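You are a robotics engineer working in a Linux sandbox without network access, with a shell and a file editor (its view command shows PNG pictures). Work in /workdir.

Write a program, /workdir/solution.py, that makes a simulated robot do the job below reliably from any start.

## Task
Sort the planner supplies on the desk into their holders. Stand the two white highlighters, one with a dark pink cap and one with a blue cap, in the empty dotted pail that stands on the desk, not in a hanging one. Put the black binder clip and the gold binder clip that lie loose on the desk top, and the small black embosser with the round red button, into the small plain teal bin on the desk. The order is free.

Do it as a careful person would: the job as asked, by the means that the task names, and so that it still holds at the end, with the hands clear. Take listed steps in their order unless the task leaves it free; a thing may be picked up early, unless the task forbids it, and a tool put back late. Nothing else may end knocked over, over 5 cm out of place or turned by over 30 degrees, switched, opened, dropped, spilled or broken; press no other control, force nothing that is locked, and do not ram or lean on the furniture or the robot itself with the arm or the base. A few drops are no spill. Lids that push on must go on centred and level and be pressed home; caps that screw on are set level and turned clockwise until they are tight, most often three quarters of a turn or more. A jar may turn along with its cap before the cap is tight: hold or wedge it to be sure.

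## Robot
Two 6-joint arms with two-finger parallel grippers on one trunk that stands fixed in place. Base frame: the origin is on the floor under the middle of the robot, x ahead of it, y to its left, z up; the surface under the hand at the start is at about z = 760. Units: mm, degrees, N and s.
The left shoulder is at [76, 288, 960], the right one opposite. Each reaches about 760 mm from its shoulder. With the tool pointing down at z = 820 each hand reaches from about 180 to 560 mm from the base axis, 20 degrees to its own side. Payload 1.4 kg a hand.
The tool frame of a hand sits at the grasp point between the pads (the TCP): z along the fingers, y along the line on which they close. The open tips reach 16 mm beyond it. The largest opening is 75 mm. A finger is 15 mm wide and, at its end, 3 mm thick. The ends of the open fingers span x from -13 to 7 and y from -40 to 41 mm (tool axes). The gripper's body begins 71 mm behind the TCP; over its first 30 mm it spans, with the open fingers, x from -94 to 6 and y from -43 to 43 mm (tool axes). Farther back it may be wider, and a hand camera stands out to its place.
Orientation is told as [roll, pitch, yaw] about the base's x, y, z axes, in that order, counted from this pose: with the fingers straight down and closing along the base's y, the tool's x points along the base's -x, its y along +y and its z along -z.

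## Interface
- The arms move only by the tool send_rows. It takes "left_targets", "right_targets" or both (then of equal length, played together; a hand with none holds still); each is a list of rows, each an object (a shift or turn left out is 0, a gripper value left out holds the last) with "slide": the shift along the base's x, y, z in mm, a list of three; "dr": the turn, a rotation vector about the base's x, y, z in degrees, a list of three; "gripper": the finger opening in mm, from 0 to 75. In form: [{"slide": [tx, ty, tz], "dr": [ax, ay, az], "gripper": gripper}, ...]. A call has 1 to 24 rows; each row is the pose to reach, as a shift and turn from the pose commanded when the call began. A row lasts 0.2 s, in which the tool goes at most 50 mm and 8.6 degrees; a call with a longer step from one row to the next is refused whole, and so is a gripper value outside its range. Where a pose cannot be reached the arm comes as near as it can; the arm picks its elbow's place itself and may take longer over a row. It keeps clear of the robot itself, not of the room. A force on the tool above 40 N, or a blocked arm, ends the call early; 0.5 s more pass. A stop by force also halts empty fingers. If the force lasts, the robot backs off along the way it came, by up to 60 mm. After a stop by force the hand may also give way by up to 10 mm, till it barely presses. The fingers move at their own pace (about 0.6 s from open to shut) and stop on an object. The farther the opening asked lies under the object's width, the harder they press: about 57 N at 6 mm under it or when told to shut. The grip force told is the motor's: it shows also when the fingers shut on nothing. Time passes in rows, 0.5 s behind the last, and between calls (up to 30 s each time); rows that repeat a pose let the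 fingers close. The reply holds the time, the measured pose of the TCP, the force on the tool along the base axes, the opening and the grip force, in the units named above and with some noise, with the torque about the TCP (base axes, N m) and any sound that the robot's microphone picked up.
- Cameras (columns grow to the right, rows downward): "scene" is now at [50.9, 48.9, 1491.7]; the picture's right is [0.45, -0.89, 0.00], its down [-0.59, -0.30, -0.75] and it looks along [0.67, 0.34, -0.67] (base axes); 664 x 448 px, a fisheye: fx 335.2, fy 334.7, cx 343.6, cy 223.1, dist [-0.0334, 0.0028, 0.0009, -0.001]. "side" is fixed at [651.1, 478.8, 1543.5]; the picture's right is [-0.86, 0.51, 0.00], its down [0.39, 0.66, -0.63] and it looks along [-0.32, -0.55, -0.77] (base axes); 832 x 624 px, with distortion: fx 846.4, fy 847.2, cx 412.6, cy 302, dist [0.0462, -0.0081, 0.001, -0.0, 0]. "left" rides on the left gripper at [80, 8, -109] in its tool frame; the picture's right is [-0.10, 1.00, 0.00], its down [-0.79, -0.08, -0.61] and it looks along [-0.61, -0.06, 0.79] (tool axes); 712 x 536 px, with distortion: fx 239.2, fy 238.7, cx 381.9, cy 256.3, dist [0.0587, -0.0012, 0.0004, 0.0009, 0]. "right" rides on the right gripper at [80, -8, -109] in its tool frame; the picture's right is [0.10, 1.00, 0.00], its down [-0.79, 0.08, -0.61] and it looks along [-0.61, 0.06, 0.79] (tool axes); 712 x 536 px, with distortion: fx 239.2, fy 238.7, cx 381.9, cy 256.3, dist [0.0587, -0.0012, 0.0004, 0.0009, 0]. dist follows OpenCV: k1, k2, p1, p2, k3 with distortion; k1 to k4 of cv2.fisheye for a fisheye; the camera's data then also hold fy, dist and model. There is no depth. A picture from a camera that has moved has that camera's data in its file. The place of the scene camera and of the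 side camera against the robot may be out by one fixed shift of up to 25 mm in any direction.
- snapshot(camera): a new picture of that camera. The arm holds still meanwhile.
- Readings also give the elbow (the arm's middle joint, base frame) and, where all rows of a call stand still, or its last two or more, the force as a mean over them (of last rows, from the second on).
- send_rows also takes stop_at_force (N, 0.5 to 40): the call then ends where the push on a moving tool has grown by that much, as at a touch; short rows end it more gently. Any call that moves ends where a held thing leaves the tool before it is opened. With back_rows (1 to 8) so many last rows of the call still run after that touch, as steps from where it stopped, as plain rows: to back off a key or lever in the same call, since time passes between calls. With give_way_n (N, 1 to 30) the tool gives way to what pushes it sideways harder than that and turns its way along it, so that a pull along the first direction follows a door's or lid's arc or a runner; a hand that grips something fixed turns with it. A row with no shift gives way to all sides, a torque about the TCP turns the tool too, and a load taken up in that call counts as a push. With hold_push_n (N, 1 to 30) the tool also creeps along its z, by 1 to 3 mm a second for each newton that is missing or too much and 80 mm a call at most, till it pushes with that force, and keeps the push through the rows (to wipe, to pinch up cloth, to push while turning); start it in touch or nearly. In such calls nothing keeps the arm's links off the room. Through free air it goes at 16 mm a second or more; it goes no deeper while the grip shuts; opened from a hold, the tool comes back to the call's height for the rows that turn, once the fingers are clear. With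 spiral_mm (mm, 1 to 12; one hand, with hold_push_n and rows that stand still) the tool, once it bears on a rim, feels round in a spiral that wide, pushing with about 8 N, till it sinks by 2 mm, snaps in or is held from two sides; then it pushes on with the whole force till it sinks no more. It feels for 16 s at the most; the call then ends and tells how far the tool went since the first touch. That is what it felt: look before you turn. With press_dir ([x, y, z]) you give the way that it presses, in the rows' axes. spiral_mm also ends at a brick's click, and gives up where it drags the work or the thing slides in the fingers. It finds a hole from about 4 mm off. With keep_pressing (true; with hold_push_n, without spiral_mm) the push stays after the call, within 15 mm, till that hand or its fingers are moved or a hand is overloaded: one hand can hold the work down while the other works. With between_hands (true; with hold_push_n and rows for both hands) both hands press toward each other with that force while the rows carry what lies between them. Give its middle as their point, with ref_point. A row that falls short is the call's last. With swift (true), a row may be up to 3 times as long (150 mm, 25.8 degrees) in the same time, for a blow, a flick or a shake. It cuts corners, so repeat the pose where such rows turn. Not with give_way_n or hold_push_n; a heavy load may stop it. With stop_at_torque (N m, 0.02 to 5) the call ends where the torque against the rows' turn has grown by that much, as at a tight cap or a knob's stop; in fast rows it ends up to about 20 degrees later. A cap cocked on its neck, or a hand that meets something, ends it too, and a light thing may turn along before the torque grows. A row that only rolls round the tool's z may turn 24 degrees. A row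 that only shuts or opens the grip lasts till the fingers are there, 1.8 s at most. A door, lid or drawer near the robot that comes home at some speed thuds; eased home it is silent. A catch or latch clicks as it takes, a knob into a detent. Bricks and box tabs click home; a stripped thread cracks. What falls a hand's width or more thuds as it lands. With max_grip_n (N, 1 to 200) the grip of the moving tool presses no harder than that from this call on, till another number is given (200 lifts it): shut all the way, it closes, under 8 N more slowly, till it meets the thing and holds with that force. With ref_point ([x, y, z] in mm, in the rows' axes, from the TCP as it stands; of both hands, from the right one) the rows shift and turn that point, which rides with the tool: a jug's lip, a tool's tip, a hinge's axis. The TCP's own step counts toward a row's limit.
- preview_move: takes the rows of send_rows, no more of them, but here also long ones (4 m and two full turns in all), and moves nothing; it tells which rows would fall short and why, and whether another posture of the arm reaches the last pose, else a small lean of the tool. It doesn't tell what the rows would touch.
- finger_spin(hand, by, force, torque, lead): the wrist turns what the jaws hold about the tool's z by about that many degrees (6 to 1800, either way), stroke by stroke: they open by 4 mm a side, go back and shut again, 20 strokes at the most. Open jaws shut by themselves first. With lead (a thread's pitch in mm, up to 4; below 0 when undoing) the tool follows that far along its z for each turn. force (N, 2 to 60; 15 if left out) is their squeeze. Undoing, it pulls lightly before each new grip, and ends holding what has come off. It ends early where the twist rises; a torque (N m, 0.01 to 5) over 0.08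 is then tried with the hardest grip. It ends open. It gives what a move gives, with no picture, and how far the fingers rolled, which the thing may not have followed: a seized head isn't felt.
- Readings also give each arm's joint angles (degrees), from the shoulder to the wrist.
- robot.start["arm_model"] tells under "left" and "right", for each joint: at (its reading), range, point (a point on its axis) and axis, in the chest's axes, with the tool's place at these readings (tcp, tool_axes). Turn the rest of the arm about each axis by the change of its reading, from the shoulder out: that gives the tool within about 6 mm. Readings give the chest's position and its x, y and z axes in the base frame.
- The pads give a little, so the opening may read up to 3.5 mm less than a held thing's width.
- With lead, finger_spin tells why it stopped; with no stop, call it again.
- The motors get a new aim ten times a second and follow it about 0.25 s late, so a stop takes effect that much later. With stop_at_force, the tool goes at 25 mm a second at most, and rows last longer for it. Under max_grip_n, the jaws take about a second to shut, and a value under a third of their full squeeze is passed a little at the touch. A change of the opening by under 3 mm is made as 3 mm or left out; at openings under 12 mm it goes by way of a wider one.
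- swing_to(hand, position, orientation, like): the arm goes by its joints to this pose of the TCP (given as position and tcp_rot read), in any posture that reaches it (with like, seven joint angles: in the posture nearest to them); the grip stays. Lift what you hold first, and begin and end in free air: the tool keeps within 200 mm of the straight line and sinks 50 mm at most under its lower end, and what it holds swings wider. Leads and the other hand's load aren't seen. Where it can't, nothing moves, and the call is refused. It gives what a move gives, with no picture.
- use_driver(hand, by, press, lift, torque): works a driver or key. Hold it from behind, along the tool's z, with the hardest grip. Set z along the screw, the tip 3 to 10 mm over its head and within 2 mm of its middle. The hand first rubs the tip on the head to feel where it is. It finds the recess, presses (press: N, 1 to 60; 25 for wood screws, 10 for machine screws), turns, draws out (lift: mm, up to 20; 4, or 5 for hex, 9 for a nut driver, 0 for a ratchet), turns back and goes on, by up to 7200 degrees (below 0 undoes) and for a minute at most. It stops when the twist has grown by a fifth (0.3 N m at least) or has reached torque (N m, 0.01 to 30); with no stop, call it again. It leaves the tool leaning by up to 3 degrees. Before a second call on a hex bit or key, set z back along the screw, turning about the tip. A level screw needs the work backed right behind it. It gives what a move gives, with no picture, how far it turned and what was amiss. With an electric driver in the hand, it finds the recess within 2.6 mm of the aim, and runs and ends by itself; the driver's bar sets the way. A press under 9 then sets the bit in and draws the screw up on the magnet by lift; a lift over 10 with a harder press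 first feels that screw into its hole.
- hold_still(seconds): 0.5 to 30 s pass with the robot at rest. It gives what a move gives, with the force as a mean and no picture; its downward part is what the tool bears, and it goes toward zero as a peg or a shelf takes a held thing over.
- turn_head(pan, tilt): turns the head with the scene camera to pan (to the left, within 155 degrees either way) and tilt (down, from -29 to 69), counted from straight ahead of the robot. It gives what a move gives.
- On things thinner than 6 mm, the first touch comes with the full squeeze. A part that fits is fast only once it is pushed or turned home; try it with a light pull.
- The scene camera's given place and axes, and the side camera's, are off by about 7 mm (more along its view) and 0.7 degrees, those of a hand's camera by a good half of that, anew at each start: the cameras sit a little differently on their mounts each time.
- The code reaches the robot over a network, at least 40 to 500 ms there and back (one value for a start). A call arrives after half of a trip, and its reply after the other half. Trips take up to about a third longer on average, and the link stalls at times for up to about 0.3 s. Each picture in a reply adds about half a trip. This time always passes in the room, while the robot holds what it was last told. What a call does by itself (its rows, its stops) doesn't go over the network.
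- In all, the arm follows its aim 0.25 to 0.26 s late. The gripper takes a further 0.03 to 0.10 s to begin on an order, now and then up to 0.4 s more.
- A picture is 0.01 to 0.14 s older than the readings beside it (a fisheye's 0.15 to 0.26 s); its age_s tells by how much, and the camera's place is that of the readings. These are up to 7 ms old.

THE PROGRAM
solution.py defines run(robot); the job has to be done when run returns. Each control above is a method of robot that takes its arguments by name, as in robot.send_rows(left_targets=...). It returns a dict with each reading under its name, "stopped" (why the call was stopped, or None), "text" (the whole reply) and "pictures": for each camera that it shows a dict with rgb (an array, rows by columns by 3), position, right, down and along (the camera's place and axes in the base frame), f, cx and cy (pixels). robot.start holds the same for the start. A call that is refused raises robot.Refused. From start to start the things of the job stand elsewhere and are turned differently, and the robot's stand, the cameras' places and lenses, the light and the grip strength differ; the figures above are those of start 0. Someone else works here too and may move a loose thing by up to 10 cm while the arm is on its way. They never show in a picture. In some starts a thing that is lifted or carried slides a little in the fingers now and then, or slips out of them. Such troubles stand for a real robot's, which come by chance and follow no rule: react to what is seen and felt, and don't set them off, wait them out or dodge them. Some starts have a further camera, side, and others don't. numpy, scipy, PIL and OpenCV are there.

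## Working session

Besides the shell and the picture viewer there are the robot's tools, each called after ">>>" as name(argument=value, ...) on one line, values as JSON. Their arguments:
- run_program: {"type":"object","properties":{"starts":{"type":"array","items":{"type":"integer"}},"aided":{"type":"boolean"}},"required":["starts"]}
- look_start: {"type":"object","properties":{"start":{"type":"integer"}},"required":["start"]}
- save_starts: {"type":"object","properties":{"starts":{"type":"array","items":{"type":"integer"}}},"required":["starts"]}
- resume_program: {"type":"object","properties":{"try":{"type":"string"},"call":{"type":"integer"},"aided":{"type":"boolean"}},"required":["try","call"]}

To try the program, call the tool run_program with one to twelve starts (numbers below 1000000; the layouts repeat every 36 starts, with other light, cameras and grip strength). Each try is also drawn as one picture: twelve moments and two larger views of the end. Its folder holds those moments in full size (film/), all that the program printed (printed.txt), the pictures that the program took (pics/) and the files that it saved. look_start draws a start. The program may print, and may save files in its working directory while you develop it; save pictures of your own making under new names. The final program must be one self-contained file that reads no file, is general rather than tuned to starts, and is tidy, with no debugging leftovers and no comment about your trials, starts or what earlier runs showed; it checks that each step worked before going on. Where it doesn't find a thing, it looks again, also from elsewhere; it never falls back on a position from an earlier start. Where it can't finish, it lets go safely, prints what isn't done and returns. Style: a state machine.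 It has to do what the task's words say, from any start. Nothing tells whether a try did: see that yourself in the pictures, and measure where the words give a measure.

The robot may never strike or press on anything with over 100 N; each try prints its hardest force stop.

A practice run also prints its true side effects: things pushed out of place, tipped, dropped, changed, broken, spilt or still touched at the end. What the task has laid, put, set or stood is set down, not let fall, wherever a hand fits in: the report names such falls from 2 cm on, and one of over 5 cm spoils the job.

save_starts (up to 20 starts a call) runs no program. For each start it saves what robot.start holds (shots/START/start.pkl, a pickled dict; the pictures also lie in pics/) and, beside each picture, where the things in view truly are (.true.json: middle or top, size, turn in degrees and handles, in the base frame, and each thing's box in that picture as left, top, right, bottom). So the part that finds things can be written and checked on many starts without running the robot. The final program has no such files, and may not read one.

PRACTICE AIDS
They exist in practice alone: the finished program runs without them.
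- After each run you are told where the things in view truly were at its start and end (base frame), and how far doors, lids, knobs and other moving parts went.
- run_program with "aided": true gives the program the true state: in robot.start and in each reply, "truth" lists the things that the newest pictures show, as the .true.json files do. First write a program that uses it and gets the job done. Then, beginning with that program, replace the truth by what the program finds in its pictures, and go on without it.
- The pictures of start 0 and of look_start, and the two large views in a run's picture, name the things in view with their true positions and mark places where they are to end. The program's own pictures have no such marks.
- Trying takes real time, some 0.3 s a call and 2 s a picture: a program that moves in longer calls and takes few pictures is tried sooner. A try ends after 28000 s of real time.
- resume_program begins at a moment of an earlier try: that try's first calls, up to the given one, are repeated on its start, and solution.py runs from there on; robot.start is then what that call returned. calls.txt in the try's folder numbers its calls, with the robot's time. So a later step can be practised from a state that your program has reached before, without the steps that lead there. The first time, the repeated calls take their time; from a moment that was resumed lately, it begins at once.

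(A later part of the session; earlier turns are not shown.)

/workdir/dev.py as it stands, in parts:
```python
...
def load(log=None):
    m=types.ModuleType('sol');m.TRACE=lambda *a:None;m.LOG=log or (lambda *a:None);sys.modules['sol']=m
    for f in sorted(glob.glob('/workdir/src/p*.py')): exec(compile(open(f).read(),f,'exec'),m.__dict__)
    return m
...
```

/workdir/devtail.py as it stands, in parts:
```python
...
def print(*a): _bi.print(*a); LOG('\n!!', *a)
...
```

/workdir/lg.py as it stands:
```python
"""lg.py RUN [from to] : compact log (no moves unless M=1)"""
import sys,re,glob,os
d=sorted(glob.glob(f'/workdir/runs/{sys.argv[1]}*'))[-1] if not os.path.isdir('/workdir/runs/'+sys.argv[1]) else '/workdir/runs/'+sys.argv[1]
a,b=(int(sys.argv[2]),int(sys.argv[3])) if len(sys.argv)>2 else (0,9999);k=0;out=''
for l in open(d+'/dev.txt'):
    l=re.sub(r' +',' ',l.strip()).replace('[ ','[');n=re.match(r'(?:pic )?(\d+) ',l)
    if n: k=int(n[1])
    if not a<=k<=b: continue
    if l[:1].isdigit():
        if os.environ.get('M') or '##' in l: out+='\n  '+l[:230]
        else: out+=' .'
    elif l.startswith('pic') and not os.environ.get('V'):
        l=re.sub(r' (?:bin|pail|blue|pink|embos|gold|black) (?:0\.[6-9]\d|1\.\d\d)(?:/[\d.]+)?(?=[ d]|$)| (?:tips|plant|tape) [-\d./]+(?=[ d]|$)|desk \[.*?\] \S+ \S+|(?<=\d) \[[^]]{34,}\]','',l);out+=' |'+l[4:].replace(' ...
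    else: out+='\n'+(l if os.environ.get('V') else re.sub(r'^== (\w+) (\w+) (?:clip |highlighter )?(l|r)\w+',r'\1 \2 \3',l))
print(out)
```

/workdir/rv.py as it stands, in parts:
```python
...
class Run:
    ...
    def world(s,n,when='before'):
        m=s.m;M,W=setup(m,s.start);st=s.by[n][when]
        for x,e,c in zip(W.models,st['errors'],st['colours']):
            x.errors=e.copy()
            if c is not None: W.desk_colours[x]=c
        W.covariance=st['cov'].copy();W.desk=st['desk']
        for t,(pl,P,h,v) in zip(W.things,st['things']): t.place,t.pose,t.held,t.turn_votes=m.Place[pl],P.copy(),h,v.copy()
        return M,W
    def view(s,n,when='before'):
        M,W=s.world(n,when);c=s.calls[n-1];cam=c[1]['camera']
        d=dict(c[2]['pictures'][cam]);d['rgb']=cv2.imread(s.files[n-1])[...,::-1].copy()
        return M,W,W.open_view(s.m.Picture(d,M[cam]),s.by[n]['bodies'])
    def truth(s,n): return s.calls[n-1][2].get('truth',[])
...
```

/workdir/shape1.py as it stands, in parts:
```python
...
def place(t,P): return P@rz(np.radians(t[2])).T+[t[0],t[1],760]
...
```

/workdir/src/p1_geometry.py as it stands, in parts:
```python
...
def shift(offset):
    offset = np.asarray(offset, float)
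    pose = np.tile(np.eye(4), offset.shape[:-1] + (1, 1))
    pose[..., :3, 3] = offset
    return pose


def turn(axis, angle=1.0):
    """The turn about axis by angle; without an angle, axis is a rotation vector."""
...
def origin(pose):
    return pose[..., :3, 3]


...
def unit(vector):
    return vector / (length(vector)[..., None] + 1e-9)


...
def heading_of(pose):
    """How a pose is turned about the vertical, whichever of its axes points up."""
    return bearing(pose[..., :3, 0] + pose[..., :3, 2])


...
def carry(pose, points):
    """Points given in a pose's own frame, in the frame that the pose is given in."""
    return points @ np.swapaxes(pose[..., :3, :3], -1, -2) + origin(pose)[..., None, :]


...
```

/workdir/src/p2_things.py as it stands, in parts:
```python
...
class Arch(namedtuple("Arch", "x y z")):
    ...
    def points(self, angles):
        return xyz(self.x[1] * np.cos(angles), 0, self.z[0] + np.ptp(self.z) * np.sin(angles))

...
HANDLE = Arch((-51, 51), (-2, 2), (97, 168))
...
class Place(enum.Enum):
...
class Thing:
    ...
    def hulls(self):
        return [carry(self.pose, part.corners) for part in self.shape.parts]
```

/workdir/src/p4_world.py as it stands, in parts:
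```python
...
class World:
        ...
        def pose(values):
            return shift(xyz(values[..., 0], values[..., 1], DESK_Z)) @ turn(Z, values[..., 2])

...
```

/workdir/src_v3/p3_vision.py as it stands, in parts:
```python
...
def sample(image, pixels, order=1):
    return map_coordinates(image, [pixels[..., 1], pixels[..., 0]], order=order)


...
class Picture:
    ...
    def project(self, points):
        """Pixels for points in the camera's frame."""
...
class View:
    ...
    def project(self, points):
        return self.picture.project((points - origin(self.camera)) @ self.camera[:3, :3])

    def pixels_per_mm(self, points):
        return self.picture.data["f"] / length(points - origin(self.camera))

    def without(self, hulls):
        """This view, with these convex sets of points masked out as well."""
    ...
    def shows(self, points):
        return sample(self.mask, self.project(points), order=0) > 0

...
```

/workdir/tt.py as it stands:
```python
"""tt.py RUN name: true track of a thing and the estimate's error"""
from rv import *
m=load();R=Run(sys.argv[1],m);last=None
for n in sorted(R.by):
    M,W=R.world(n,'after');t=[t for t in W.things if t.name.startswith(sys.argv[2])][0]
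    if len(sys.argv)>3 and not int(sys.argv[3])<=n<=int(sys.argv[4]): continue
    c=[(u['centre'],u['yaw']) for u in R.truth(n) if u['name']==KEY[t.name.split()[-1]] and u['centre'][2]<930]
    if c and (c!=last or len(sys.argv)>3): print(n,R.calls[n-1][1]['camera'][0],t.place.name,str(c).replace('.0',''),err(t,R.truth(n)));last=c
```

```bash
cd /workdir && cat > t12.py <<'E'
from rv import *
m=load();R=Run(sys.argv[1],m);last=None
for n in sorted(R.by):
    if n>int(sys.argv[2]): break
    M,W=R.world(n,'after');t=W.pail
    k=int(round(m.heading_of(t.pose)/m.DEG/3));v=np.roll(t.turn_votes,k)[:60]
    d=v-(last if last is not None else 0);last=v
    print(n,R.calls[n-1][1]['camera'][0],f'head {m.heading_of(t.pose)/m.DEG%180:.0f} top {v.max():.2f} at0 {v[[-1,0,1]].max():.2f} at85 {v[26:32].max():.2f} | new best {d.argmax()*3} {d.max():.2f}', t.pose[:2,3])
E
OMP_NUM_THREADS=1 python3 t12.py 014_start30 135
```

```text
4 s head 96 top 0.09 at0 0.04 at85 0.08 | new best 96 0.09 [631.  -63.7]
6 l head 81 top 0.12 at0 0.09 at85 0.12 | new best 3 0.06 [626.5 -62.6]
8 l head 57 top 0.12 at0 0.11 at85 0.09 | new best 33 0.06 [627.4 -62.7]
10 l head 0 top 0.22 at0 0.22 at85 0.15 | new best 6 0.15 [625.5 -62.1]
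12 l head 176 top 0.29 at0 0.29 at85 0.22 | new best 165 0.17 [624.8 -61.8]
15 r head 179 top 0.37 at0 0.37 at85 0.23 | new best 3 0.09 [626.2 -59.9]
17 r head 177 top 0.47 at0 0.47 at85 0.24 | new best 177 0.10 [626.6 -59.6]
19 r head 175 top 0.53 at0 0.51 at85 0.22 | new best 174 0.26 [625.9 -60.3]
21 r head 177 top 0.62 at0 0.62 at85 0.26 | new best 0 0.12 [626.3 -60.5]
24 s head 178 top 0.62 at0 0.62 at85 0.36 | new best 81 0.15 [626.6 -60.2]
26 l head 172 top 0.68 at0 0.42 at85 0.34 | new best 171 0.39 [626.2 -60.1]
30 l head 171 top 0.71 at0 0.50 at85 0.31 | new best 0 0.13 [626.2 -60.1]
35 l head 174 top 0.72 at0 0.58 at85 0.30 | new best 0 0.09 [625.9 -59.8]
38 l head 174 top 0.77 at0 0.64 at85 0.30 | new best 0 0.14 [625.8 -59.7]
40 l head 174 top 0.77 at0 0.64 at85 0.30 | new best 0 0.00 [625.7 -59.7]
43 l head 174 top 0.77 at0 0.64 at85 0.30 | new best 0 0.00 [625.7 -59.5]
46 l head 174 top 0.77 at0 0.64 at85 0.30 | new best 0 0.00 [625.7 -59.8]
50 l head 174 top 0.77 at0 0.64 at85 0.30 | new best 0 0.00 [625.5 -59.6]
52 s head 174 top 0.73 at0 0.64 at85 0.42 | new best 90 0.14 [625.7 -59.5]
55 l head 174 top 0.73 at0 0.64 at85 0.42 | new best 0 0.00 [626.  -59.5]
59 l head 174 top 0.73 at0 0.64 at85 0.42 | new best 0 0.00 [626.1 -59.5]
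63 l head 174 top 0.73 at0 0.64 at85 0.42 | new best 0 0.00 [626.1 -59.5]
64 s head 174 top 0.73 at0 0.63 at85 0.51 | new best 90 0.13 [626.  -59.5]
67 l head 174 top 0.73 at0 0.63 at85 0.51 | new best 0 0.00 [626.  -59.5]
70 l head 174 top 0.73 at0 0.63 at85 0.51 | new best 0 0.00 [626.1 -59.6]
73 l head 174 top 0.73 at0 0.63 at85 0.51 | new best 0 0.00 [626.  -59.7]
77 l head 174 top 0.73 at0 0.63 at85 0.51 | new best 0 0.00 [626.  -59.7]
81 l head 174 top 0.73 at0 0.63 at85 0.51 | new best 0 0.00 [626.  -59.6]
83 s head 174 top 0.70 at0 0.61 at85 0.64 | new best 90 0.14 [625.9 -59.6]
86 r head 174 top 0.70 at0 0.61 at85 0.64 | new best 0 0.00 [626.4 -59.5]
90 r head 174 top 0.70 at0 0.61 at85 0.64 | new best 0 0.00 [626.3 -59.5]
93 r head 174 top 0.70 at0 0.61 at85 0.64 | new best 0 0.00 [626.2 -59.5]
96 r head 174 top 0.70 at0 0.61 at85 0.64 | new best 0 0.00 [626.1 -59.5]
102 s head 90 top 0.77 at0 0.62 at85 0.77 | new best 90 0.13 [626.2 -59.4]
105 r head 90 top 0.77 at0 0.62 at85 0.77 | new best 0 0.00 [626.  -59.6]
109 r head 90 top 0.77 at0 0.62 at85 0.77 | new best 0 0.00 [626.  -59.5]
114 r head 90 top 0.77 at0 0.62 at85 0.77 | new best 0 0.00 [626.  -59.5]
118 r head 90 top 0.77 at0 0.62 at85 0.77 | new best 0 0.00 [626.  -59.6]
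120 r head 90 top 0.80 at0 0.64 at85 0.80 | new best 78 0.05 [626.1 -59.4]
122 r head 90 top 0.80 at0 0.64 at85 0.80 | new best 0 0.00 [626.1 -59.4]
123 s head 90 top 0.88 at0 0.67 at85 0.88 | new best 75 0.10 [626.1 -59.5]
126 r head 90 top 0.88 at0 0.67 at85 0.88 | new best 0 0.00 [626.  -59.6]
127 s head 90 top 0.91 at0 0.67 at85 0.91 | new best 78 0.05 [625.8 -60. ]
129 r head 90 top 0.92 at0 0.77 at85 0.92 | new best 3 0.11 [626.7 -60.2]
132 r head 90 top 0.92 at0 0.77 at85 0.92 | new best 0 0.00 [626.7 -60.2]
133 s head 90 top 1.00 at0 0.75 at85 1.00 | new best 87 0.10 [626.4 -61. ]
```

```bash
cd /workdir && cat zoom.py; RAW=1 R=130 Z=85 OMP_NUM_THREADS=1 python3 zoom.py 014_start30 pail 4 6 8 10 12 15 17 19 21 26 30 120
```

```text
"""zoom.py RUN thing pic... : crops round a thing"""
from rv import *
m=load();R=Run(sys.argv[1],m);L=[];rad=float(os.environ.get('R',100));Z=float(os.environ.get('Z',60));size=int(os.environ.get('P',380))
for n in map(int,sys.argv[3:]):
    M,W,v=R.view(n,'after');t=[t for t in W.things if t.name.startswith(sys.argv[2])][0]
    if t.place==m.Place.HAND: t.pose=v.picture.frames()[0]@t.held
    c=m.origin(t.pose)+[0,0,Z];p=v.project(c[None])[0];r=rad*v.pixels_per_mm(c);s=size/2/r
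    if os.environ.get('RAW'): im=cv2.resize((255*(v.picture.data['rgb']/255)**.55).astype(np.uint8)[...,::-1],None,fx=s,fy=s,interpolation=cv2.INTER_CUBIC)
    else: im=draw(m,W,v,s)
    im=cv2.getRectSubPix(im,(size,size),tuple((p+.5)*s));cv2.putText(im,str(n),(4,18),0,.6,(0,255,0),2);L.append(im)
tile(L,int(os.environ.get('N',4)),'/workdir/v/a.png')
```

View /workdir/v/a.png

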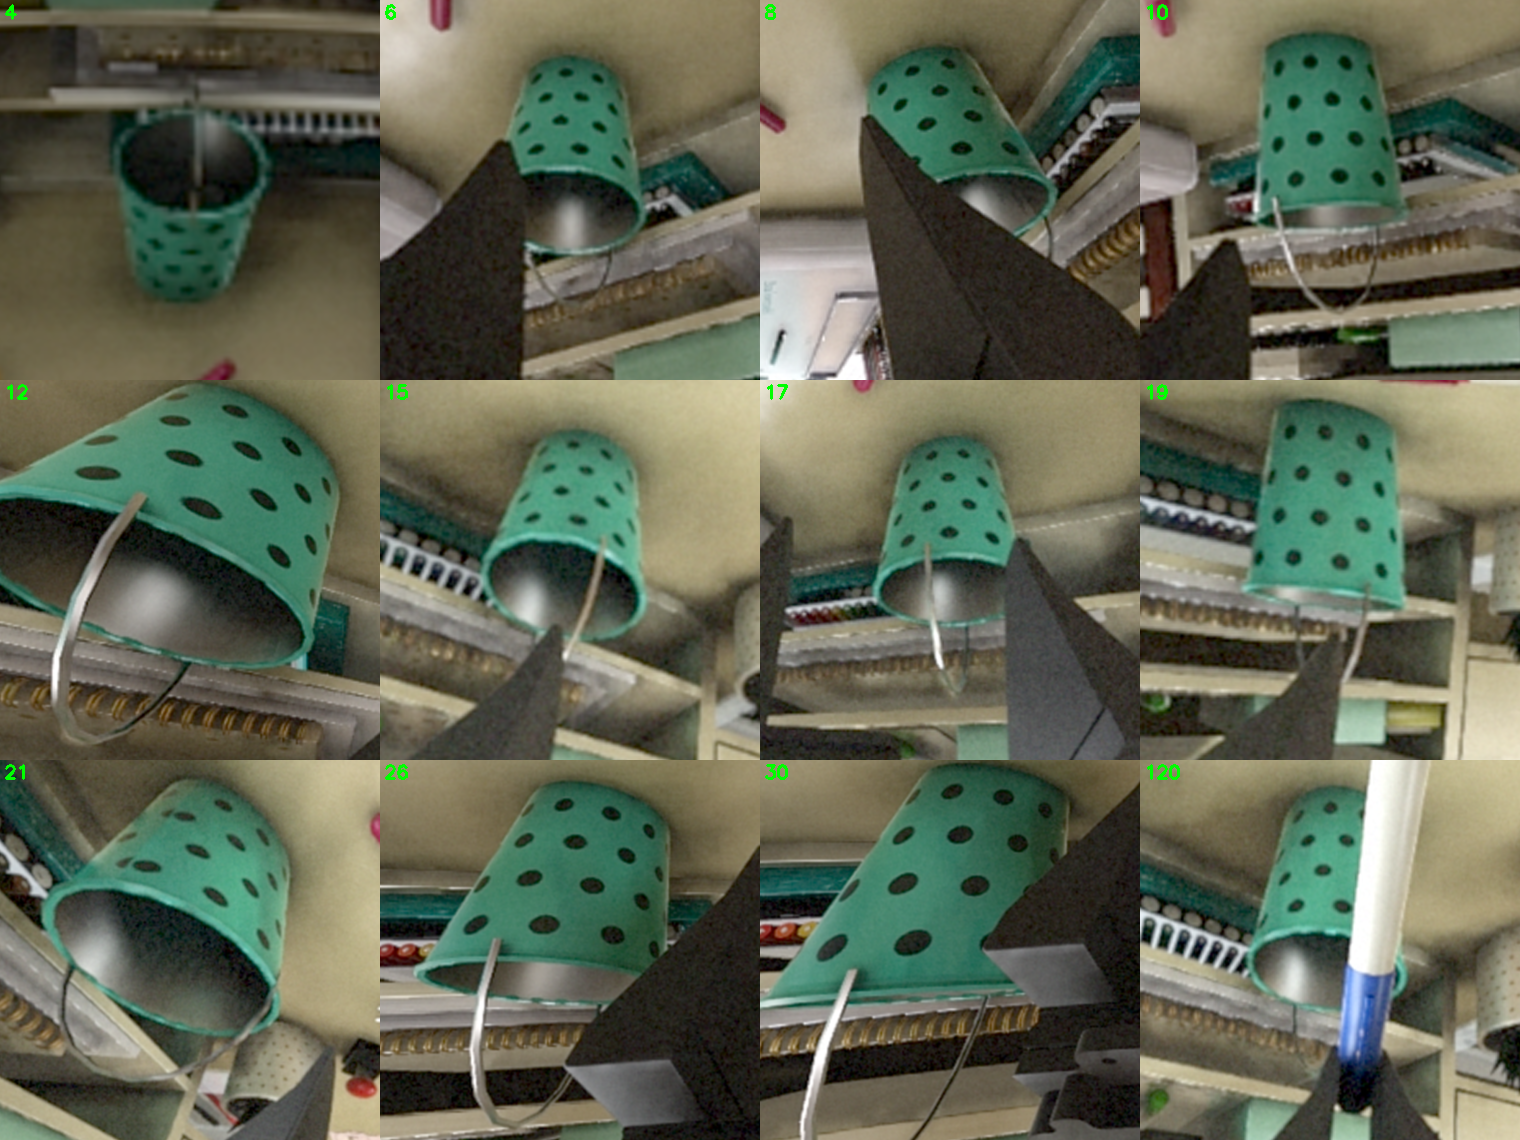

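```bash
cd /workdir && cat > t13.py <<'E'
from rv import *
m=load();D={}
ds=sorted(glob.glob('/workdir/runs/01[1-4]*'))[int(sys.argv[1])::2]
ang=np.linspace(0.0,np.pi,49)
for d in ds:
    R=Run(os.path.basename(d),m);L=[];tr=None
    allt={n:[u for u in R.truth(n) if u['name']=='dotted pail' and u['centre'][2]<930] for n in sorted(R.by)}
    have=[n for n in allt if allt[n]]
    for n in sorted(R.by):
        b,a=R.by[n]['before']['things'][1],R.by[n]['after']['things'][1]
        if np.allclose(np.sort(b[3]),np.sort(a[3])): continue
        tr=allt[min(have,key=lambda k:abs(k-n))][0]
        M,W,v=R.view(n,'after')
        for t in W.things:
            if t.place==m.Place.HAND: v=v.without(t.hulls())
        poses=m.shift(m.origin(W.pail.pose))@m.turn(m.Z,(tr['yaw']+np.arange(60)*3)*m.DEG)
        wires=m.carry(poses,m.HANDLE.points(ang));px=v.project(wires)
        nor=m.unit(np.gradient(px,axis=-2))[...,::-1]*[1,-1];ppm=v.pixels_per_mm(wires)
        across=(1.5+2*ppm[...,None])*nor;P=px+np.multiply.outer(np.arange(-7,8)/3,across)
        L.append(dict(n=n,cam=R.calls[n-1][1]['camera'][0],shade=m.sample(v.picture.shade,P).astype(np.float16),teal=m.sample(v.picture.colours['teal'],P).astype(np.float16),shown=v.shows(wires),ppm=ppm.mean(),px=px.astype(np.float32),pens=sum(t.place.name in('HOLDER','RELEASED') for t in W.pens)))
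    D[os.path.basename(d)]=L
pickle.dump(D,open(f'/tmp/h{sys.argv[1]}.pkl','wb'))
E
time (OMP_NUM_THREADS=1 python3 t13.py 0 & OMP_NUM_THREADS=1 python3 t13.py 1; wait); ls -la /tmp/h?.pkl
```

```text
-rw-r--r-- 1 agent agent 157176034 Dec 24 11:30 /tmp/h0.pkl
-rw-r--r-- 1 agent agent 147022585 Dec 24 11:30 /tmp/h1.pkl
real	0m45.621s
user	1m21.340s
sys	0m2.991s
```

```bash
cd /workdir && cat > t14.py <<'E'
import pickle,numpy as np
from scipy.ndimage import uniform_filter1d,minimum_filter1d
D={**pickle.load(open('/tmp/h0.pkl','rb')),**pickle.load(open('/tmp/h1.pkl','rb'))}
D={k:[p for p in v if not (k=='014_start30' and p['n']>121)] for k,v in D.items()}
ang=np.linspace(0,np.pi,49)
def score(p,a0=.25,w=0,off=2,cap=.5,tealmask=True,tealr=0,sm=0,med=False):
    s=p['shade'].astype(np.float32)[4-off:11+off];t=p['teal'].astype(np.float32)[4-off:11+off]
    if sm: s=uniform_filter1d(s,sm,axis=-1)
    l,m,r=s[:-6],s[3:-3],s[6:]
    rid=(abs(2*m-l-r)-abs(l-r))
    if tealr: rid=np.maximum(rid*(1-t[3:-3]),tealr*(np.minimum(t[:-6],t[6:])-t[3:-3]))
    rid=rid.max(0).clip(0,cap)
    sh=p['shown']*((1-p['teal'][7].astype(float)) if tealmask else 1)*((ang>a0)&(ang<np.pi-a0))*abs(np.cos(ang))**w
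    return ((rid-(rid*sh).sum()/(sh.sum()+1))*sh).mean(-1)
def ev(name,head=1,**kw):
    marg=[];errs=[];hit={'s':[],'h':[]}
    for k,L in D.items():
        v=np.zeros(60);worst=0;we=0
        for p in L:
            s=score(p,**kw);hit['s' if p['cam']=='s' else 'h'].append(abs((s.argmax()+30)%60-30)<=4)
            v+=s*(head if p['cam']=='s' else 1)
            if p['n']>=21: worst=max(worst,v[8:-7].max()/v[np.arange(-3,4)].max());we=max(we,abs((v.argmax()+30)%60-30)*3)
        marg.append(worst);errs.append(we)
    print(f'{name:10} {head} {kw} rival mean {np.mean(marg):.2f} top3 {np.sort(marg)[-3:].round(2)} err mean {np.mean(errs):.1f} max {max(errs)} hit s {np.mean(hit["s"]):.2f} h {np.mean(hit["h"]):.2f}',flush=True)
if __name__=='__main__':
    ev('base');ev('',head=0);ev('',w=1);ev('',w=2);ev('',w=1,a0=.1);ev('',w=1,off=1);ev('',w=1,off=3);ev('',w=1,sm=5);ev('',w=1,sm=9);ev('',w=1,cap=.3);ev('',w=1,cap=.8);ev('',w=1,a0=0,tealmask=False,tealr=1)
E
OMP_NUM_THREADS=1 python3 t14.py
```

```text
base       1 {} rival mean 0.37 top3 [0.64 0.66 0.67] err mean 2.7 max 9 hit s 0.66 h 0.68
           0 {} rival mean 0.30 top3 [0.55 0.56 0.6 ] err mean 2.4 max 6 hit s 0.66 h 0.68
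           1 {'w': 1} rival mean 0.34 top3 [0.58 0.62 0.65] err mean 2.4 max 6 hit s 0.70 h 0.67
           1 {'w': 2} rival mean 0.33 top3 [0.58 0.64 0.64] err mean 2.4 max 6 hit s 0.69 h 0.67
           1 {'w': 1, 'a0': 0.1} rival mean 0.31 top3 [0.5  0.54 0.65] err mean 2.0 max 6 hit s 0.69 h 0.73
           1 {'w': 1, 'off': 1} rival mean 0.29 top3 [0.5  0.52 0.55] err mean 1.1 max 3 hit s 0.70 h 0.72
           1 {'w': 1, 'off': 3} rival mean 0.37 top3 [0.59 0.65 0.74] err mean 3.3 max 6 hit s 0.65 h 0.65
           1 {'w': 1, 'sm': 5} rival mean 0.27 top3 [0.54 0.54 0.55] err mean 2.1 max 3 hit s 0.75 h 0.71
           1 {'w': 1, 'sm': 9} rival mean 0.25 top3 [0.46 0.5  0.51] err mean 1.5 max 6 hit s 0.78 h 0.70
           1 {'w': 1, 'cap': 0.3} rival mean 0.38 top3 [0.62 0.65 0.77] err mean 2.5 max 6 hit s 0.62 h 0.64
           1 {'w': 1, 'cap': 0.8} rival mean 0.30 top3 [0.52 0.6  0.67] err mean 2.0 max 6 hit s 0.71 h 0.70
           1 {'w': 1, 'a0': 0, 'tealmask': False, 'tealr': 1} rival mean 0.32 top3 [0.55 0.59 0.68] err mean 2.5 max 6 hit s 0.55 h 0.74
```

```bash
cd /workdir && cat > tmp.py <<'E'
from t14 import *
import sys
A=[dict(a0=.1,off=1,sm=9),dict(w=1,a0=.1,off=1,sm=9),dict(w=1,a0=.1,off=1,sm=9,cap=.8),dict(w=1,a0=0,off=1,sm=9,cap=.8),dict(w=1,a0=.1,off=1,sm=5,cap=.8),dict(a0=.1,off=1,sm=7,cap=.8),dict(a0=.1,off=2,sm=7,cap=.8),dict(a0=.1,off=1,sm=7,cap=5),dict(a0=.1,off=1,sm=7,cap=.8,head=.3),dict(a0=.1,off=1,sm=7,cap=.8,head=0),dict(a0=.1,off=0,sm=7,cap=.8),dict(a0=.1,off=1,sm=13,cap=.8)]
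for a in A[int(sys.argv[1])::2]: ev('',**a)
E
OMP_NUM_THREADS=1 python3 tmp.py 0 & OMP_NUM_THREADS=1 python3 tmp.py 1; wait
```

```text
           1 {'w': 1, 'a0': 0.1, 'off': 1, 'sm': 9} rival mean 0.20 top3 [0.36 0.43 0.46] err mean 0.8 max 6 hit s 0.80 h 0.76
           1 {'a0': 0.1, 'off': 1, 'sm': 9} rival mean 0.21 top3 [0.41 0.44 0.44] err mean 0.7 max 3 hit s 0.80 h 0.75
           1 {'w': 1, 'a0': 0.1, 'off': 1, 'sm': 9, 'cap': 0.8} rival mean 0.17 top3 [0.31 0.36 0.4 ] err mean 0.9 max 6 hit s 0.83 h 0.77
           1 {'w': 1, 'a0': 0, 'off': 1, 'sm': 9, 'cap': 0.8} rival mean 0.17 top3 [0.32 0.36 0.41] err mean 0.9 max 6 hit s 0.84 h 0.77
           1 {'w': 1, 'a0': 0.1, 'off': 1, 'sm': 5, 'cap': 0.8} rival mean 0.19 top3 [0.35 0.36 0.37] err mean 0.6 max 3 hit s 0.78 h 0.79
           1 {'a0': 0.1, 'off': 1, 'sm': 7, 'cap': 0.8} rival mean 0.19 top3 [0.37 0.39 0.41] err mean 0.8 max 3 hit s 0.82 h 0.79
           1 {'a0': 0.1, 'off': 2, 'sm': 7, 'cap': 0.8} rival mean 0.23 top3 [0.44 0.45 0.53] err mean 1.4 max 3 hit s 0.79 h 0.79
           1 {'a0': 0.1, 'off': 1, 'sm': 7, 'cap': 5} rival mean 0.15 top3 [0.28 0.33 0.38] err mean 1.1 max 3 hit s 0.85 h 0.80
           0.3 {'a0': 0.1, 'off': 1, 'sm': 7, 'cap': 0.8} rival mean 0.18 top3 [0.34 0.4  0.41] err mean 1.1 max 15 hit s 0.82 h 0.79
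           0 {'a0': 0.1, 'off': 1, 'sm': 7, 'cap': 0.8} rival mean 0.20 top3 [0.36 0.41 0.44] err mean 1.2 max 15 hit s 0.82 h 0.79
           1 {'a0': 0.1, 'off': 0, 'sm': 7, 'cap': 0.8} rival mean 0.21 top3 [0.36 0.39 0.46] err mean 0.8 max 3 hit s 0.75 h 0.73
           1 {'a0': 0.1, 'off': 1, 'sm': 13, 'cap': 0.8} rival mean 0.19 top3 [0.36 0.39 0.43] err mean 0.8 max 3 hit s 0.85 h 0.74
```

```bash
cd /workdir && M=1 V=1 python3 lg.py 014_start30 223 240 | cut -c1-170; OMP_NUM_THREADS=1 python3 tt.py 014_start30 emb 220 290;  R=70 Z=20 OMP_NUM_THREADS=1 python3 zoom.py 014_start30 emb 220 223 227 229 232 236 239 267
```

```text
pic 223 right: tips 0.96 bin 0.89 embos 0.98(15) plant 1.13 tape 1.00 cost 1.0 0.85 [1.02 0.69 -0.01 0. 5.25 0.52 22.52]
  224 r t453 n4 at[543.3 43.9 849.7] lag[1.2 0.7 4.7] F[-2 -2 2] g44.0 err[2.4 -0.3 2.2]
  225 r t455 n4 at[544.9 48.8 835. ] lag[1.7 -1.1 5.3] F[-2 -2 1] g44.0 err[0.4 -1.9 0.5]
  226 r t456 n5 at[550.4 61.8 814.3] lag[1.5 -1.2 8. ] F[-3 -2 1] g44.0 err[-0.5 -0.2 2.6]
pic 227 right: tips 0.42 bin 0.87 embos 0.71 plant 1.06 tape 1.06 cost 0.85 0.84 [1.02 0.69 -0.01 0. 5.25 0.52 22.52]
  228 r t459 n5 at[558. 72.1 793.4] lag[3.4 -1.5 11.5] F[-12 -9 3] g44.2 err[1.5 -0.5 3.3]
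pic 229 right: tips 0.40 bin 0.83 embos 0.52 plant 0.85 tape 1.00 cost 0.84 0.84 [1.02 0.69 -0.01 0. 5.25 0.52 22.52]
  230 r t462 n6 at[538.8 49.4 830. ] lag[0.3 3.1 -6.4] F[8 5 -2] g44.0 err[-2.1 5.2 -17.5]
== CHOOSE embosser right emb 16.4 emb 28.6 emb 6.0 emb 14.0 emb* 3.7 emb* 2.4 emb* 1.5 emb* 13.4
== APPROACH embosser right
  231 r t471 n14 at[545.4 52.2 858.9] lag[0.5 1. 7.8] F[2 1 2] g41.0
pic 232 right: tips 0.82 bin 0.88 embos 1.02(21) plant 1.01 tape 1.07 cost 1.04 0.9 [1.03 0.77 -0.03 0. 4.98 0.5 20.59]
  233 r t473 n4 at[542. 43.1 846.5] lag[3.2 -1.4 6.9] F[-2 -1 0] g41.0 err[2.6 -2.4 -1.1]
  234 r t475 n4 at[539.3 50. 832.5] lag[-0.6 -3. 4.9] F[-6 -4 1] g41.0 err[-3.8 -1.8 -2. ]
  235 r t476 n5 at[549.9 63.3 811.7] lag[0.1 -2.2 5.5] F[-4 -3 1] g41.0 err[0.3 0.7 0.2]
pic 236 right: tips 0.42 bin 0.75 embos 0.74(28) plant 0.71 tape 1.24 cost 0.9 0.91 [1.03 0.77 -0.03 0. 4.98 0.5 20.59]
  237 r t479 n5 at[557.3 72.2 794. ] lag[2.8 -2.1 9.9] F[-9 -7 1] g41.0 err[2.3 -0.1 4.3]
  238 r t480 n4 at[562. 79.2 793.8] lag[7.9 1.3 21.9] F[-6 -5 3] g41.0 err[4.7 3.2 11.9]
pic 239 right: tips 0.35 bin 0.78 embos 0.61(35) plant 0.70 tape 1.02 cost 0.91 0.91 [1.03 0.77 -0.03 0. 4.98 0.5 20.59]
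  240 r t483 n7 at[532.1 47.1 818.1] lag[-1.3 1.8 -8.8] F[7 6 -2] g41.0 err[-7.4 1.6 -29.5]
== CHOOSE embosser right emb 9.8 emb 15.7 emb 6.0 emb 16.7 emb* 3.3 emb* 4.3 emb* 1.3 emb* 8.2
== APPROACH embosser right
220 s DESK [([532, 91, 782], 49)] [-6.4 13.9  0.2]
223 r DESK [([532, 91, 782], 49)] [-6.7 14.1 -0.2]
227 r DESK [([532, 91, 782], 49)] [-6.7 14.3 -0.6]
229 r DESK [([532, 97, 782], 48)] [-6.7  8.3  0.4]
232 r DESK [([528, 97, 782], 45)] [-3.2  8.6  3. ]
236 r DESK [([528, 97, 782], 45)] [-3.2  8.8  1.6]
239 r DESK [([537, 110, 782], 41)] [-11.8  -4.1   5.4]
242 r DESK [([535, 112, 782], 38)] [-9.6  6.3  8.9]
246 r DESK [([535, 112, 782], 38)] [-5.5 11.6 -1.5]
251 r DESK [([539, 123, 782], 35)] [-8.4  2.7  0.7]
254 r DESK [([537, 126, 782], 31)] [-3.1 10.2 -0.7]
258 r DESK [([537, 126, 782], 31)] [-3.3 10.9 -0.2]
262 r DESK [([542, 138, 782], 35)] [-8.   0.3 -3.6]
267 l DESK [([541, 138, 782], 34)] [-6.2  4.6 -2.9]
272 l DESK [([541, 138, 782], 34)] [-6.3  5.9 -0.7]
276 l DESK [([554, 150, 782], 17)] [-19.1  -5.4  15.8]
282 r DESK [([553, 150, 782], 15)] [-11.5   8.1   9.6]
287 r DESK [([553, 150, 782], 15)] [-2.  18.7 -0.2]
290 r DESK [([555, 154, 782], 20)] [-2.9 17.7 -1.8]
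```

View /workdir/v/a.png

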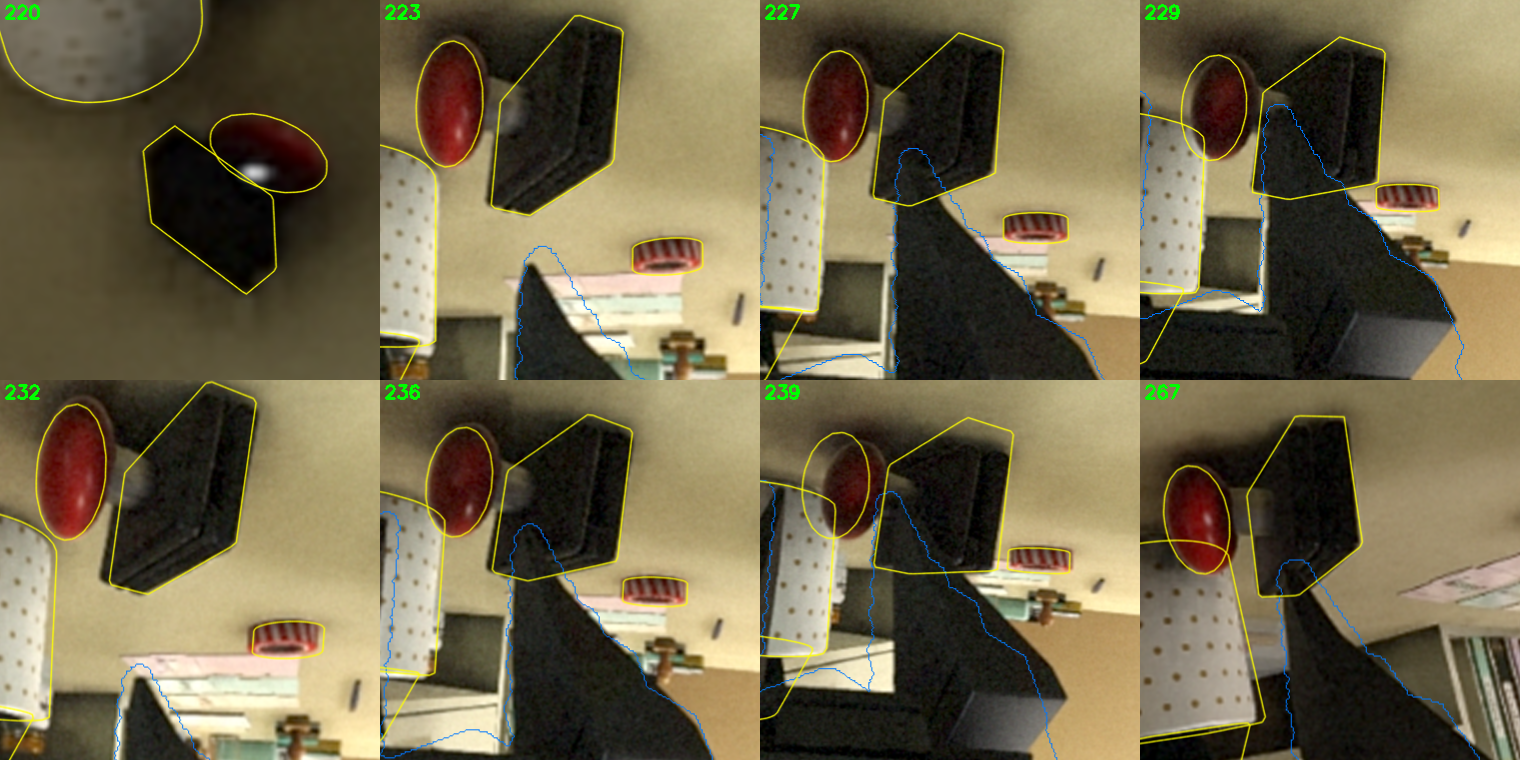

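```bash
cd /workdir && python3 lg.py 014_start23 | sed -E 's/ \[[-0-9. ]{20,}\]//g' | cut -c1-230 | sed -n '12,200p' | grep -v '^GRIP.*\.$\|^RELEASE' | head -90
```

```text
CALIBRATE None l
SURVEY None l . |23S blue 0.33
CHOOSE None l gol 1.7 gol 39.2 gol 3.6 gol 5.2
APPROACH gold l . |25L cost 0.42 0.37 . . . |29L cost 0.37 0.37 . . |32L blue 0.71(16) pink 0.52/0.52 cost 0.37 0.39
LIFT gold l . |35L held:gold 0.72>0.73
CARRY gold l cost 1.15 .
LOWER gold l |37L held:gold 1.00>1.01 blue 1.03(14) cost 1.15 1.13 . . . |41L cost 1.13 1.13 . . . |45L bin 0.47/0.45 pink 0.56/0.47 cost 1.13 1.13
VERIFY gold l . |49L inside:gold 1.10
SURVEY gold l . |51S blue 0.32/0.30 gold 0.00/0.21
CHOOSE gold l bla 6.2 bla 60.9 bla 5.6 bla 45.3 bla* 4.4 bla* 58.7 bla* 3.7 bla* 43.1 emb 4.1 emb 7.2 emb 4.1 emb 7.1 emb* 2.2 emb* 5.0 emb* 3.0 emb* 5.9 blu 10.0 blu 2.4 blu 1.1 blu 28.4
APPROACH blue r . |53R pink 1.08(13) cost 0.5 0.27 . . . |57R cost 0.27 0.27 . . . . |62R cost 0.27 0.28
LIFT blue r . |65R held:blue 0.77>0.79
SIGHT blue r . |67R held:blue 0.47>0.55
CARRY blue r cost 0.59 .
LOWER blue r |69R held:blue 0.82>0.88 |70S cost 0.59 0.62 . . |73R |74S cost 0.62 0.62 . . |77R cost 0.62 0.62
VERIFY blue r . |81R inside:blue 0.68
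SURVEY blue r . |83S blue 0.00/0.43 gold 0.00/0.20
CHOOSE blue r bla 5.7 bla 62.6 bla 7.0 bla 45.4 bla* 3.9 bla* 62.1 bla* 3.7 bla* 43.2 emb 4.2 emb 6.5 emb 4.5 emb 7.7 emb* 2.1 emb* 5.1 emb* 3.0 emb* 5.8 pin 4.4 pin 2.2 pin 2.1 pin 0.8
APPROACH pink r . |85R pail 0.45/0.50 cost 0.63 0.63 . . |88R pail 0.45/0.59 cost 0.63 0.68 . . . . |93R cost 0.68 0.71 . . .
GRIP pink r
  97 r t208 n2 at[375.7 -101.5 776.6] lag[-7.5 -7.3 5.2] F[0 0 0] g30.0 ## stopped: stopped in row 1 (right hand): the force on the tool passed its limit at 40 N (the readings are from after the stop); the commanded pose is now th
!! grip: stopped in row 1 (right hand): the force on the tool passed its limit at 40 N (the readings are from after the stop); the commanded pose is now the measured one
RECOVER pink r . .
CALIBRATE pink r
SURVEY pink r . |101S blue 0.00/0.48 gold 0.00/0.17
CHOOSE pink r bla 5.2 bla 63.9 bla 6.1 bla 45.5 bla* 4.1 bla* 59.2 bla* 3.6 bla* 42.3 emb 4.7 emb 6.2 emb 4.3 emb 7.3 emb* 2.2 emb* 4.9 emb* 2.2 emb* 5.9 pin 4.2 pin 0.9 pin 0.9 pin 1.7
APPROACH pink l . . |104L cost 0.51 0.46 . . |107L cost 0.46 0.45 . . . |111L cost 0.45 0.44
LIFT pink l . |114L held:pink 0.82>0.85
SIGHT pink l . |116L held:pink 0.38>0.47
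CARRY pink l cost 0.51 .
LOWER pink l |118L held:pink 0.34>0.41 |119S cost 0.51 0.5 . . |122L |123S cost 0.5 0.5 . . |126L cost 0.5 0.5
VERIFY pink l . |130L inside:pink 1.09
SURVEY pink l . |132S blue 0.00/0.44 pink 0.00/0.78 gold 0.00/0.17
CHOOSE pink l bla 6.7 bla 70.7 bla 6.7 bla 59.5 bla* 5.1 bla* 68.2 bla* 4.1 bla* 54.1 emb 4.3 emb 6.5 emb 4.7 emb 7.6 emb* 1.8 emb* 4.5 emb* 2.2 emb* 5.5
APPROACH black r . . |135R cost 3.58 3.58 . . . |139R cost 3.58 3.6 . . . . . |145R cost 3.6 3.62
LIFT black r . |148R held:black 0.83>0.92
CARRY black r cost 0.51 .
LOWER black r |150R held:black 1.14>1.14 [0. 0. 0. 0. 0. 0.] cost 0.51 0.51 . . . |154R cost 0.51 0.51 . . |157R cost 0.51 0.51
SURVEY black r . |161S blue 0.00/0.45 pink 0.00/0.80 gold 0.00/0.20
CHOOSE black r bla 2.5 bla 1.6 bla 2.2 bla 42.0
APPROACH black l . . |164L pail 0.56 cost 0.11 0.06 . . . |168L cost 0.06 0.06 . . |171L black 0.28 |172S pail 0.50 cost 0.06 0.06
LIFT black l . |175L held:black 0.44>0.99 pail 0.55
CARRY black l cost 1.71 .
LOWER black l |177L held:black 1.04>1.07 cost 1.71 1.48 . . . |181L cost 1.48 1.48 . . |184L cost 1.48 1.48
VERIFY black l . |188L inside:black 0.83
SURVEY black l . |190S blue 0.00/0.40 pink 0.00/0.77 gold 0.00/0.17 black 0.00
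CHOOSE black l emb 4.6 emb 6.2 emb 5.4 emb 7.7
APPROACH embosser l . . |193L cost 1.6 1.54 . . . |197L cost 1.54 1.53 . . . . |202L cost 1.53 1.54 .
LIFT embosser l . |206L held:embos 0.74>0.88
CARRY embosser l cost 2.27 .
!! drop embosser [575. 38. 841.] . .
!! carry: the embosser has slipped out of the fingers
RECOVER embosser l
CALIBRATE embosser l
SURVEY embosser l . |211S inside:embos 0.06 embos 0.00/1.14 blue 0.00/0.42 pink 0.00/0.80 gold 0.00/0.20 black 0.00
CHOOSE embosser l emb 8.0 emb 9.9 emb 7.2 emb 6.1 emb* 3.5 emb* 7.0 emb* 4.0 emb* 3.4
APPROACH embosser r . . |214R pail 0.14 cost 1.33 1.03 . . . |218R pail 0.15 cost 1.03 1.03 . |220R pail 0.16 embos 0.95(25) cost 1.03 1.02 .
CHOOSE embosser r emb 7.8 emb 8.0 emb 9.7 emb 9.9 emb* 4.5 emb* 9.0 emb* 11.2 emb* 2.4
APPROACH embosser r . |223R pail 0.30/0.34 cost 1.47 1.32 . . |226R pail 0.31 cost 1.32 1.3 . . . |230R pail 0.24 embos 0.97(43) cost 1.3 1.42 .
CHOOSE embosser r emb 5.9 emb 12.1 emb 8.1 emb 4.8
APPROACH embosser r . |233R pail 0.47 embos 1.28(22) cost 1.54 1.45 . . . |237R pail 0.32/0.45 cost 1.45 1.45 . . |240R pail 0.34 cost 1.45 1.46 .
CHOOSE embosser r emb 7.6 emb 8.7 emb 6.9 emb 5.7 emb* 4.0 emb* 7.8 emb* 3.5 emb* 2.5
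APPROACH embosser r . |243R pail 0.54/0.31(16) cost 1.6 1.61 . . |246R pail 0.28/0.47 cost 1.61 1.61 . . . . |251R pail 0.42 embos 1.00(34) cost 1.61 1.61 .
CHOOSE embosser r emb 7.4 emb 9.8 emb 7.8 emb 11.2 emb* 4.4 emb* 7.4 emb* 3.5 emb* 4.1
APPROACH embosser r . . |255R embos 1.08(21) cost 2.69 2.54 . . |258R embos 0.93(19) cost 2.54 2.74 . . . . . |264R embos 0.77(29) cost 2.74 2.68
LIFT embosser r . |267R held:embos 0.79>0.80
CARRY embosser r cost 0.7 .
LOWER embosser r |269R held:embos 0.68>0.71 cost 0.7 0.7 . . . |273R cost 0.7 0.69 . . . |277R cost 0.69 0.69
SURVEY embosser r . . |282S blue 0.00/0.41 pink 0.00/0.84 gold 0.00/0.16 black 0.00
CHOOSE embosser r emb 2.7 emb 3.2 emb 3.7 emb 5.6
APPROACH embosser l . |284L cost 0.61 0.56 . . |287L cost 0.56 0.56 . . . . . |293L cost 0.56 0.56 . .
LIFT embosser l . |298L held:embos 1.07>1.19
CARRY embosser l cost 1.97 .
LOWER embosser l |300L held:embos 1.15>1.16 cost 1.97 1.95 . . |303L cost 1.95 1.95 . . . . . |309L cost 1.95 1.95 . .
VERIFY embosser l . |315L bin 0.53/0.23 inside:embos 0.82
SURVEY embosser l . |317S blue 0.00/0.40 pink 0.00/0.85 embos 0.00/0.48 gold 0.00/0.21 black 0.00
CHOOSE embosser l
FINISH embosser l
!! Done: the gold clip is in the bin.
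!! Done: the black clip is in the bin.
!! Done: the embosser is in the bin.
!! Done: the blue highlighter is in the pail.
!! Done: the pink highlighter is in the pail.
!! real 1295 cpu 140 calls 317 pics 99
```

```bash
cd /workdir && python3 lg.py 014_start34 | sed -E 's/ \[[-0-9. ]{20,}\]//g' | awk '/drop embosser/{f=1} f' | grep -i 'emb' | cut -c1-200 | head -14; python3 - <<'E'
from rv import *
m=load();R=Run('014_start34',m)
print([u for n in sorted(R.by)[-8:] for u in R.truth(n) if u['name']=='flower embosser'][-1])
E
```

```text
!! drop embosser [507. 86. 860.] . .
!! carry: the embosser has slipped out of the fingers
RECOVER embosser l
CALIBRATE embosser l
SURVEY embosser l . |106S inside:embos 0.00 embos 0.00/0.99 gold 0.00 black 0.00
CHOOSE embosser l emb 7.4 emb 14.6 emb 13.2 emb 14.0 emb* 6.4 emb* 5.6 emb* 7.5 emb* 11.2 blu 42.1 blu 0.7 blu 0.4 blu 0.3
LOWER blue r |122R held:blue 0.55>0.56 |123S cost 0.2 0.19 . . |126R |127S cost 0.19 0.19 . . . . |132R embos 0.69(25) cost 0.19 0.19 .
CHOOSE blue r emb 8.2 emb 14.9 emb 22.1 emb 47.4 emb* 6.8 emb* 6.1 emb* 12.2 emb* 11.9 pin 1.9 pin 13.5 pin 3.2 pin 31.7
CHOOSE pink l emb 9.0 emb 14.5 emb 11.8 emb 21.1 emb* 4.6 emb* 6.7 emb* 7.6 emb* 10.1
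APPROACH embosser l . |174L cost 2.27 2.11 . . . . |179L embos 1.14(12) cost 2.11 2.13 . . |182L embos 0.30/0.91 .
CHOOSE embosser l emb 61.0 emb 22.6 emb 23.4 emb 28.8 emb* 13.8 emb* 10.7 emb* 9.7 emb* 14.7
APPROACH embosser r . . . |187R embos 0.42/0.84
CHOOSE embosser r emb 7.3 emb 9.1 emb 25.7 emb 17.3 emb* 2.3 emb* 4.6 emb* 14.0 emb* 8.0
APPROACH embosser l . . . . |192L embos 0.78(29) cost 1.72 1.73 . . . . .
{'name': 'flower embosser', 'centre': [491.0, 141.0, 787.0], 'size': [54.0, 44.0, 21.0], 'yaw': 11.0, 'tilt': 89, 'foot_top_z': [760.0, 814.0]}
```

```bash
cd /workdir && M=1 V=1 python3 lg.py 014_start23 85 99 | cut -c1-190; OMP_NUM_THREADS=1 python3 tt.py 014_start23 pink 80 104; cat ph.py; S=0.75 N=3 OMP_NUM_THREADS=1 python3 rv.py 014_start23 85 88 93 214 317 118
```

```text
pic 85 right: tips 0.85 pail 0.45/0.50 pink 1.06 cost 0.63 0.63 [0. -0.44 0. -55.99 10. -0.37 27.15]
  86 r t194 n4 at[370.3 -126.7 832.8] lag[-0.4 -1.8 1.5] F[-4 -2 1] g38.4 err[-0.6 -1.1 0.9]
  87 r t196 n5 at[373.5 -114. 810. ] lag[2.3 0.3 4.3] F[2 0 1] g38.4 err[2.3 2. 2.5]
pic 88 right: tips 0.88 pail 0.45/0.59 pink 1.02 cost 0.63 0.68 [0. -0.44 0. -55.99 10. -0.37 27.15]
  89 r t198 n5 at[370.7 -108.2 784.1] lag[2.2 -0.7 4. ] F[-1 -1 4] g38.4 err[-0.5 -1.1 -0.3]
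  90 r t199 n4 at[367.9 -105.5 776.9] lag[-1. -2.5 4.7] F[-4 -4 7] g38.4 err[-3.4 -1.7 0.8]
  91 r t201 n4 at[368.2 -105.5 777. ] lag[-4. -4.2 5.4] F[-4 -5 6] g38.4 err[-3.1 -1.7 0.9]
  92 r t202 n4 at[368.3 -105.3 777. ] lag[-6.9 -5.8 6. ] F[-5 -6 7] g38.1 err[-3. -1.5 0.9]
pic 93 right: tips 0.75 pail 0.94 pink 1.03 cost 0.68 0.71 [0. -0.44 0. -55.99 10. -0.37 27.15]
  94 r t204 n4 at[368.3 -105.7 775.6] lag[-9.5 -7.7 5.2] F[-3 -8 10] g38.1 err[-2.9 -1.8 -0.4]
  95 r t205 n4 at[368.4 -105.7 775.6] lag[-12.1 -9.6 4.3] F[-2 -8 11] g38.1 err[-2.8 -1.8 -0.5]
  96 r t207 n4 at[368.4 -105.4 775.5] lag[-14.6 -11.3 3.4] F[-5 -10 13] g38.1 err[-2.7 -1.5 -0.6]
== GRIP pink highlighter right
  97 r t208 n2 at[375.7 -101.5 776.6] lag[-7.5 -7.3 5.2] F[0 0 0] g30.0 ## stopped: stopped in row 1 (right hand): the force on the tool passed its limit at 40 N (the readings are from after
!! grip: stopped in row 1 (right hand): the force on the tool passed its limit at 40 N (the readings are from after the stop); the commanded pose is now the measured one
== RECOVER pink highlighter right
  98 r t209 n2 at[376.5 -101.2 776.7] lag[0.7 0.3 0.2] F[0 -1 1] g39.0
  99 r t211 n7 at[366.9 -133.8 838.3] lag[-2.9 -2.5 -7.7] F[0 1 -3] g39.0 err[-3.8 -2.7 -7.6]
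== CALIBRATE pink highlighter right
== SURVEY pink highlighter right
81 r DESK [([372, -39, 766], 89), ([446, -98, 830], -32)] [ 1.4 -4.6 -0.7]
83 s DESK [([372, -39, 766], 89), ([446, -98, 830], -32)] [ 1.3 -4.5 -0.6]
85 r DESK [([372, -39, 766], 89), ([446, -98, 830], -32)] [ 1.2 -4.5 -0.6]
88 r DESK [([372, -39, 766], 89), ([446, -98, 830], -32)] [ 1.3 -4.6 -0.9]
93 r DESK [([372, -39, 766], 89), ([446, -98, 830], -32)] [ 1.3 -4.6 -1. ]
101 s DESK [([372, -39, 766], 89), ([446, -98, 830], -32)] [ 1.1 -4.6 -0.7]
104 l DESK [([372, -39, 766], 89), ([446, -98, 830], -32)] [ 1.2 -5.  -1. ]
"""ph.py RUN pic:thing ... : where the desk-wide search lands"""
from rv import *
m=load();R=Run(sys.argv[1],m);L=[]
for a in sys.argv[2:]:
    n,name=a.split(':');M,W,v=R.view(int(n),'after');t=[t for t in W.things if t.name.startswith(name)][0]
    v=v.without([h for o in W.on_desk(t) for h in o.hulls()]);s=W.anywhere(v,t);print(a,round(s.score,2),m.origin(m.inverse(W.desk)@s.pose),v.shares_shown(t.shape,s.pose))
    im=draw(m,W,v,2,[(t.shape,s.pose)]);im=cv2.getRectSubPix(im,(480,480),tuple(2*v.project(m.origin(s.pose)[None])[0]));cv2.putText(im,a,(4,18),0,.6,(0,255,0),2);L.append(im)
tile(L,3,'/workdir/v/a.png')
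```

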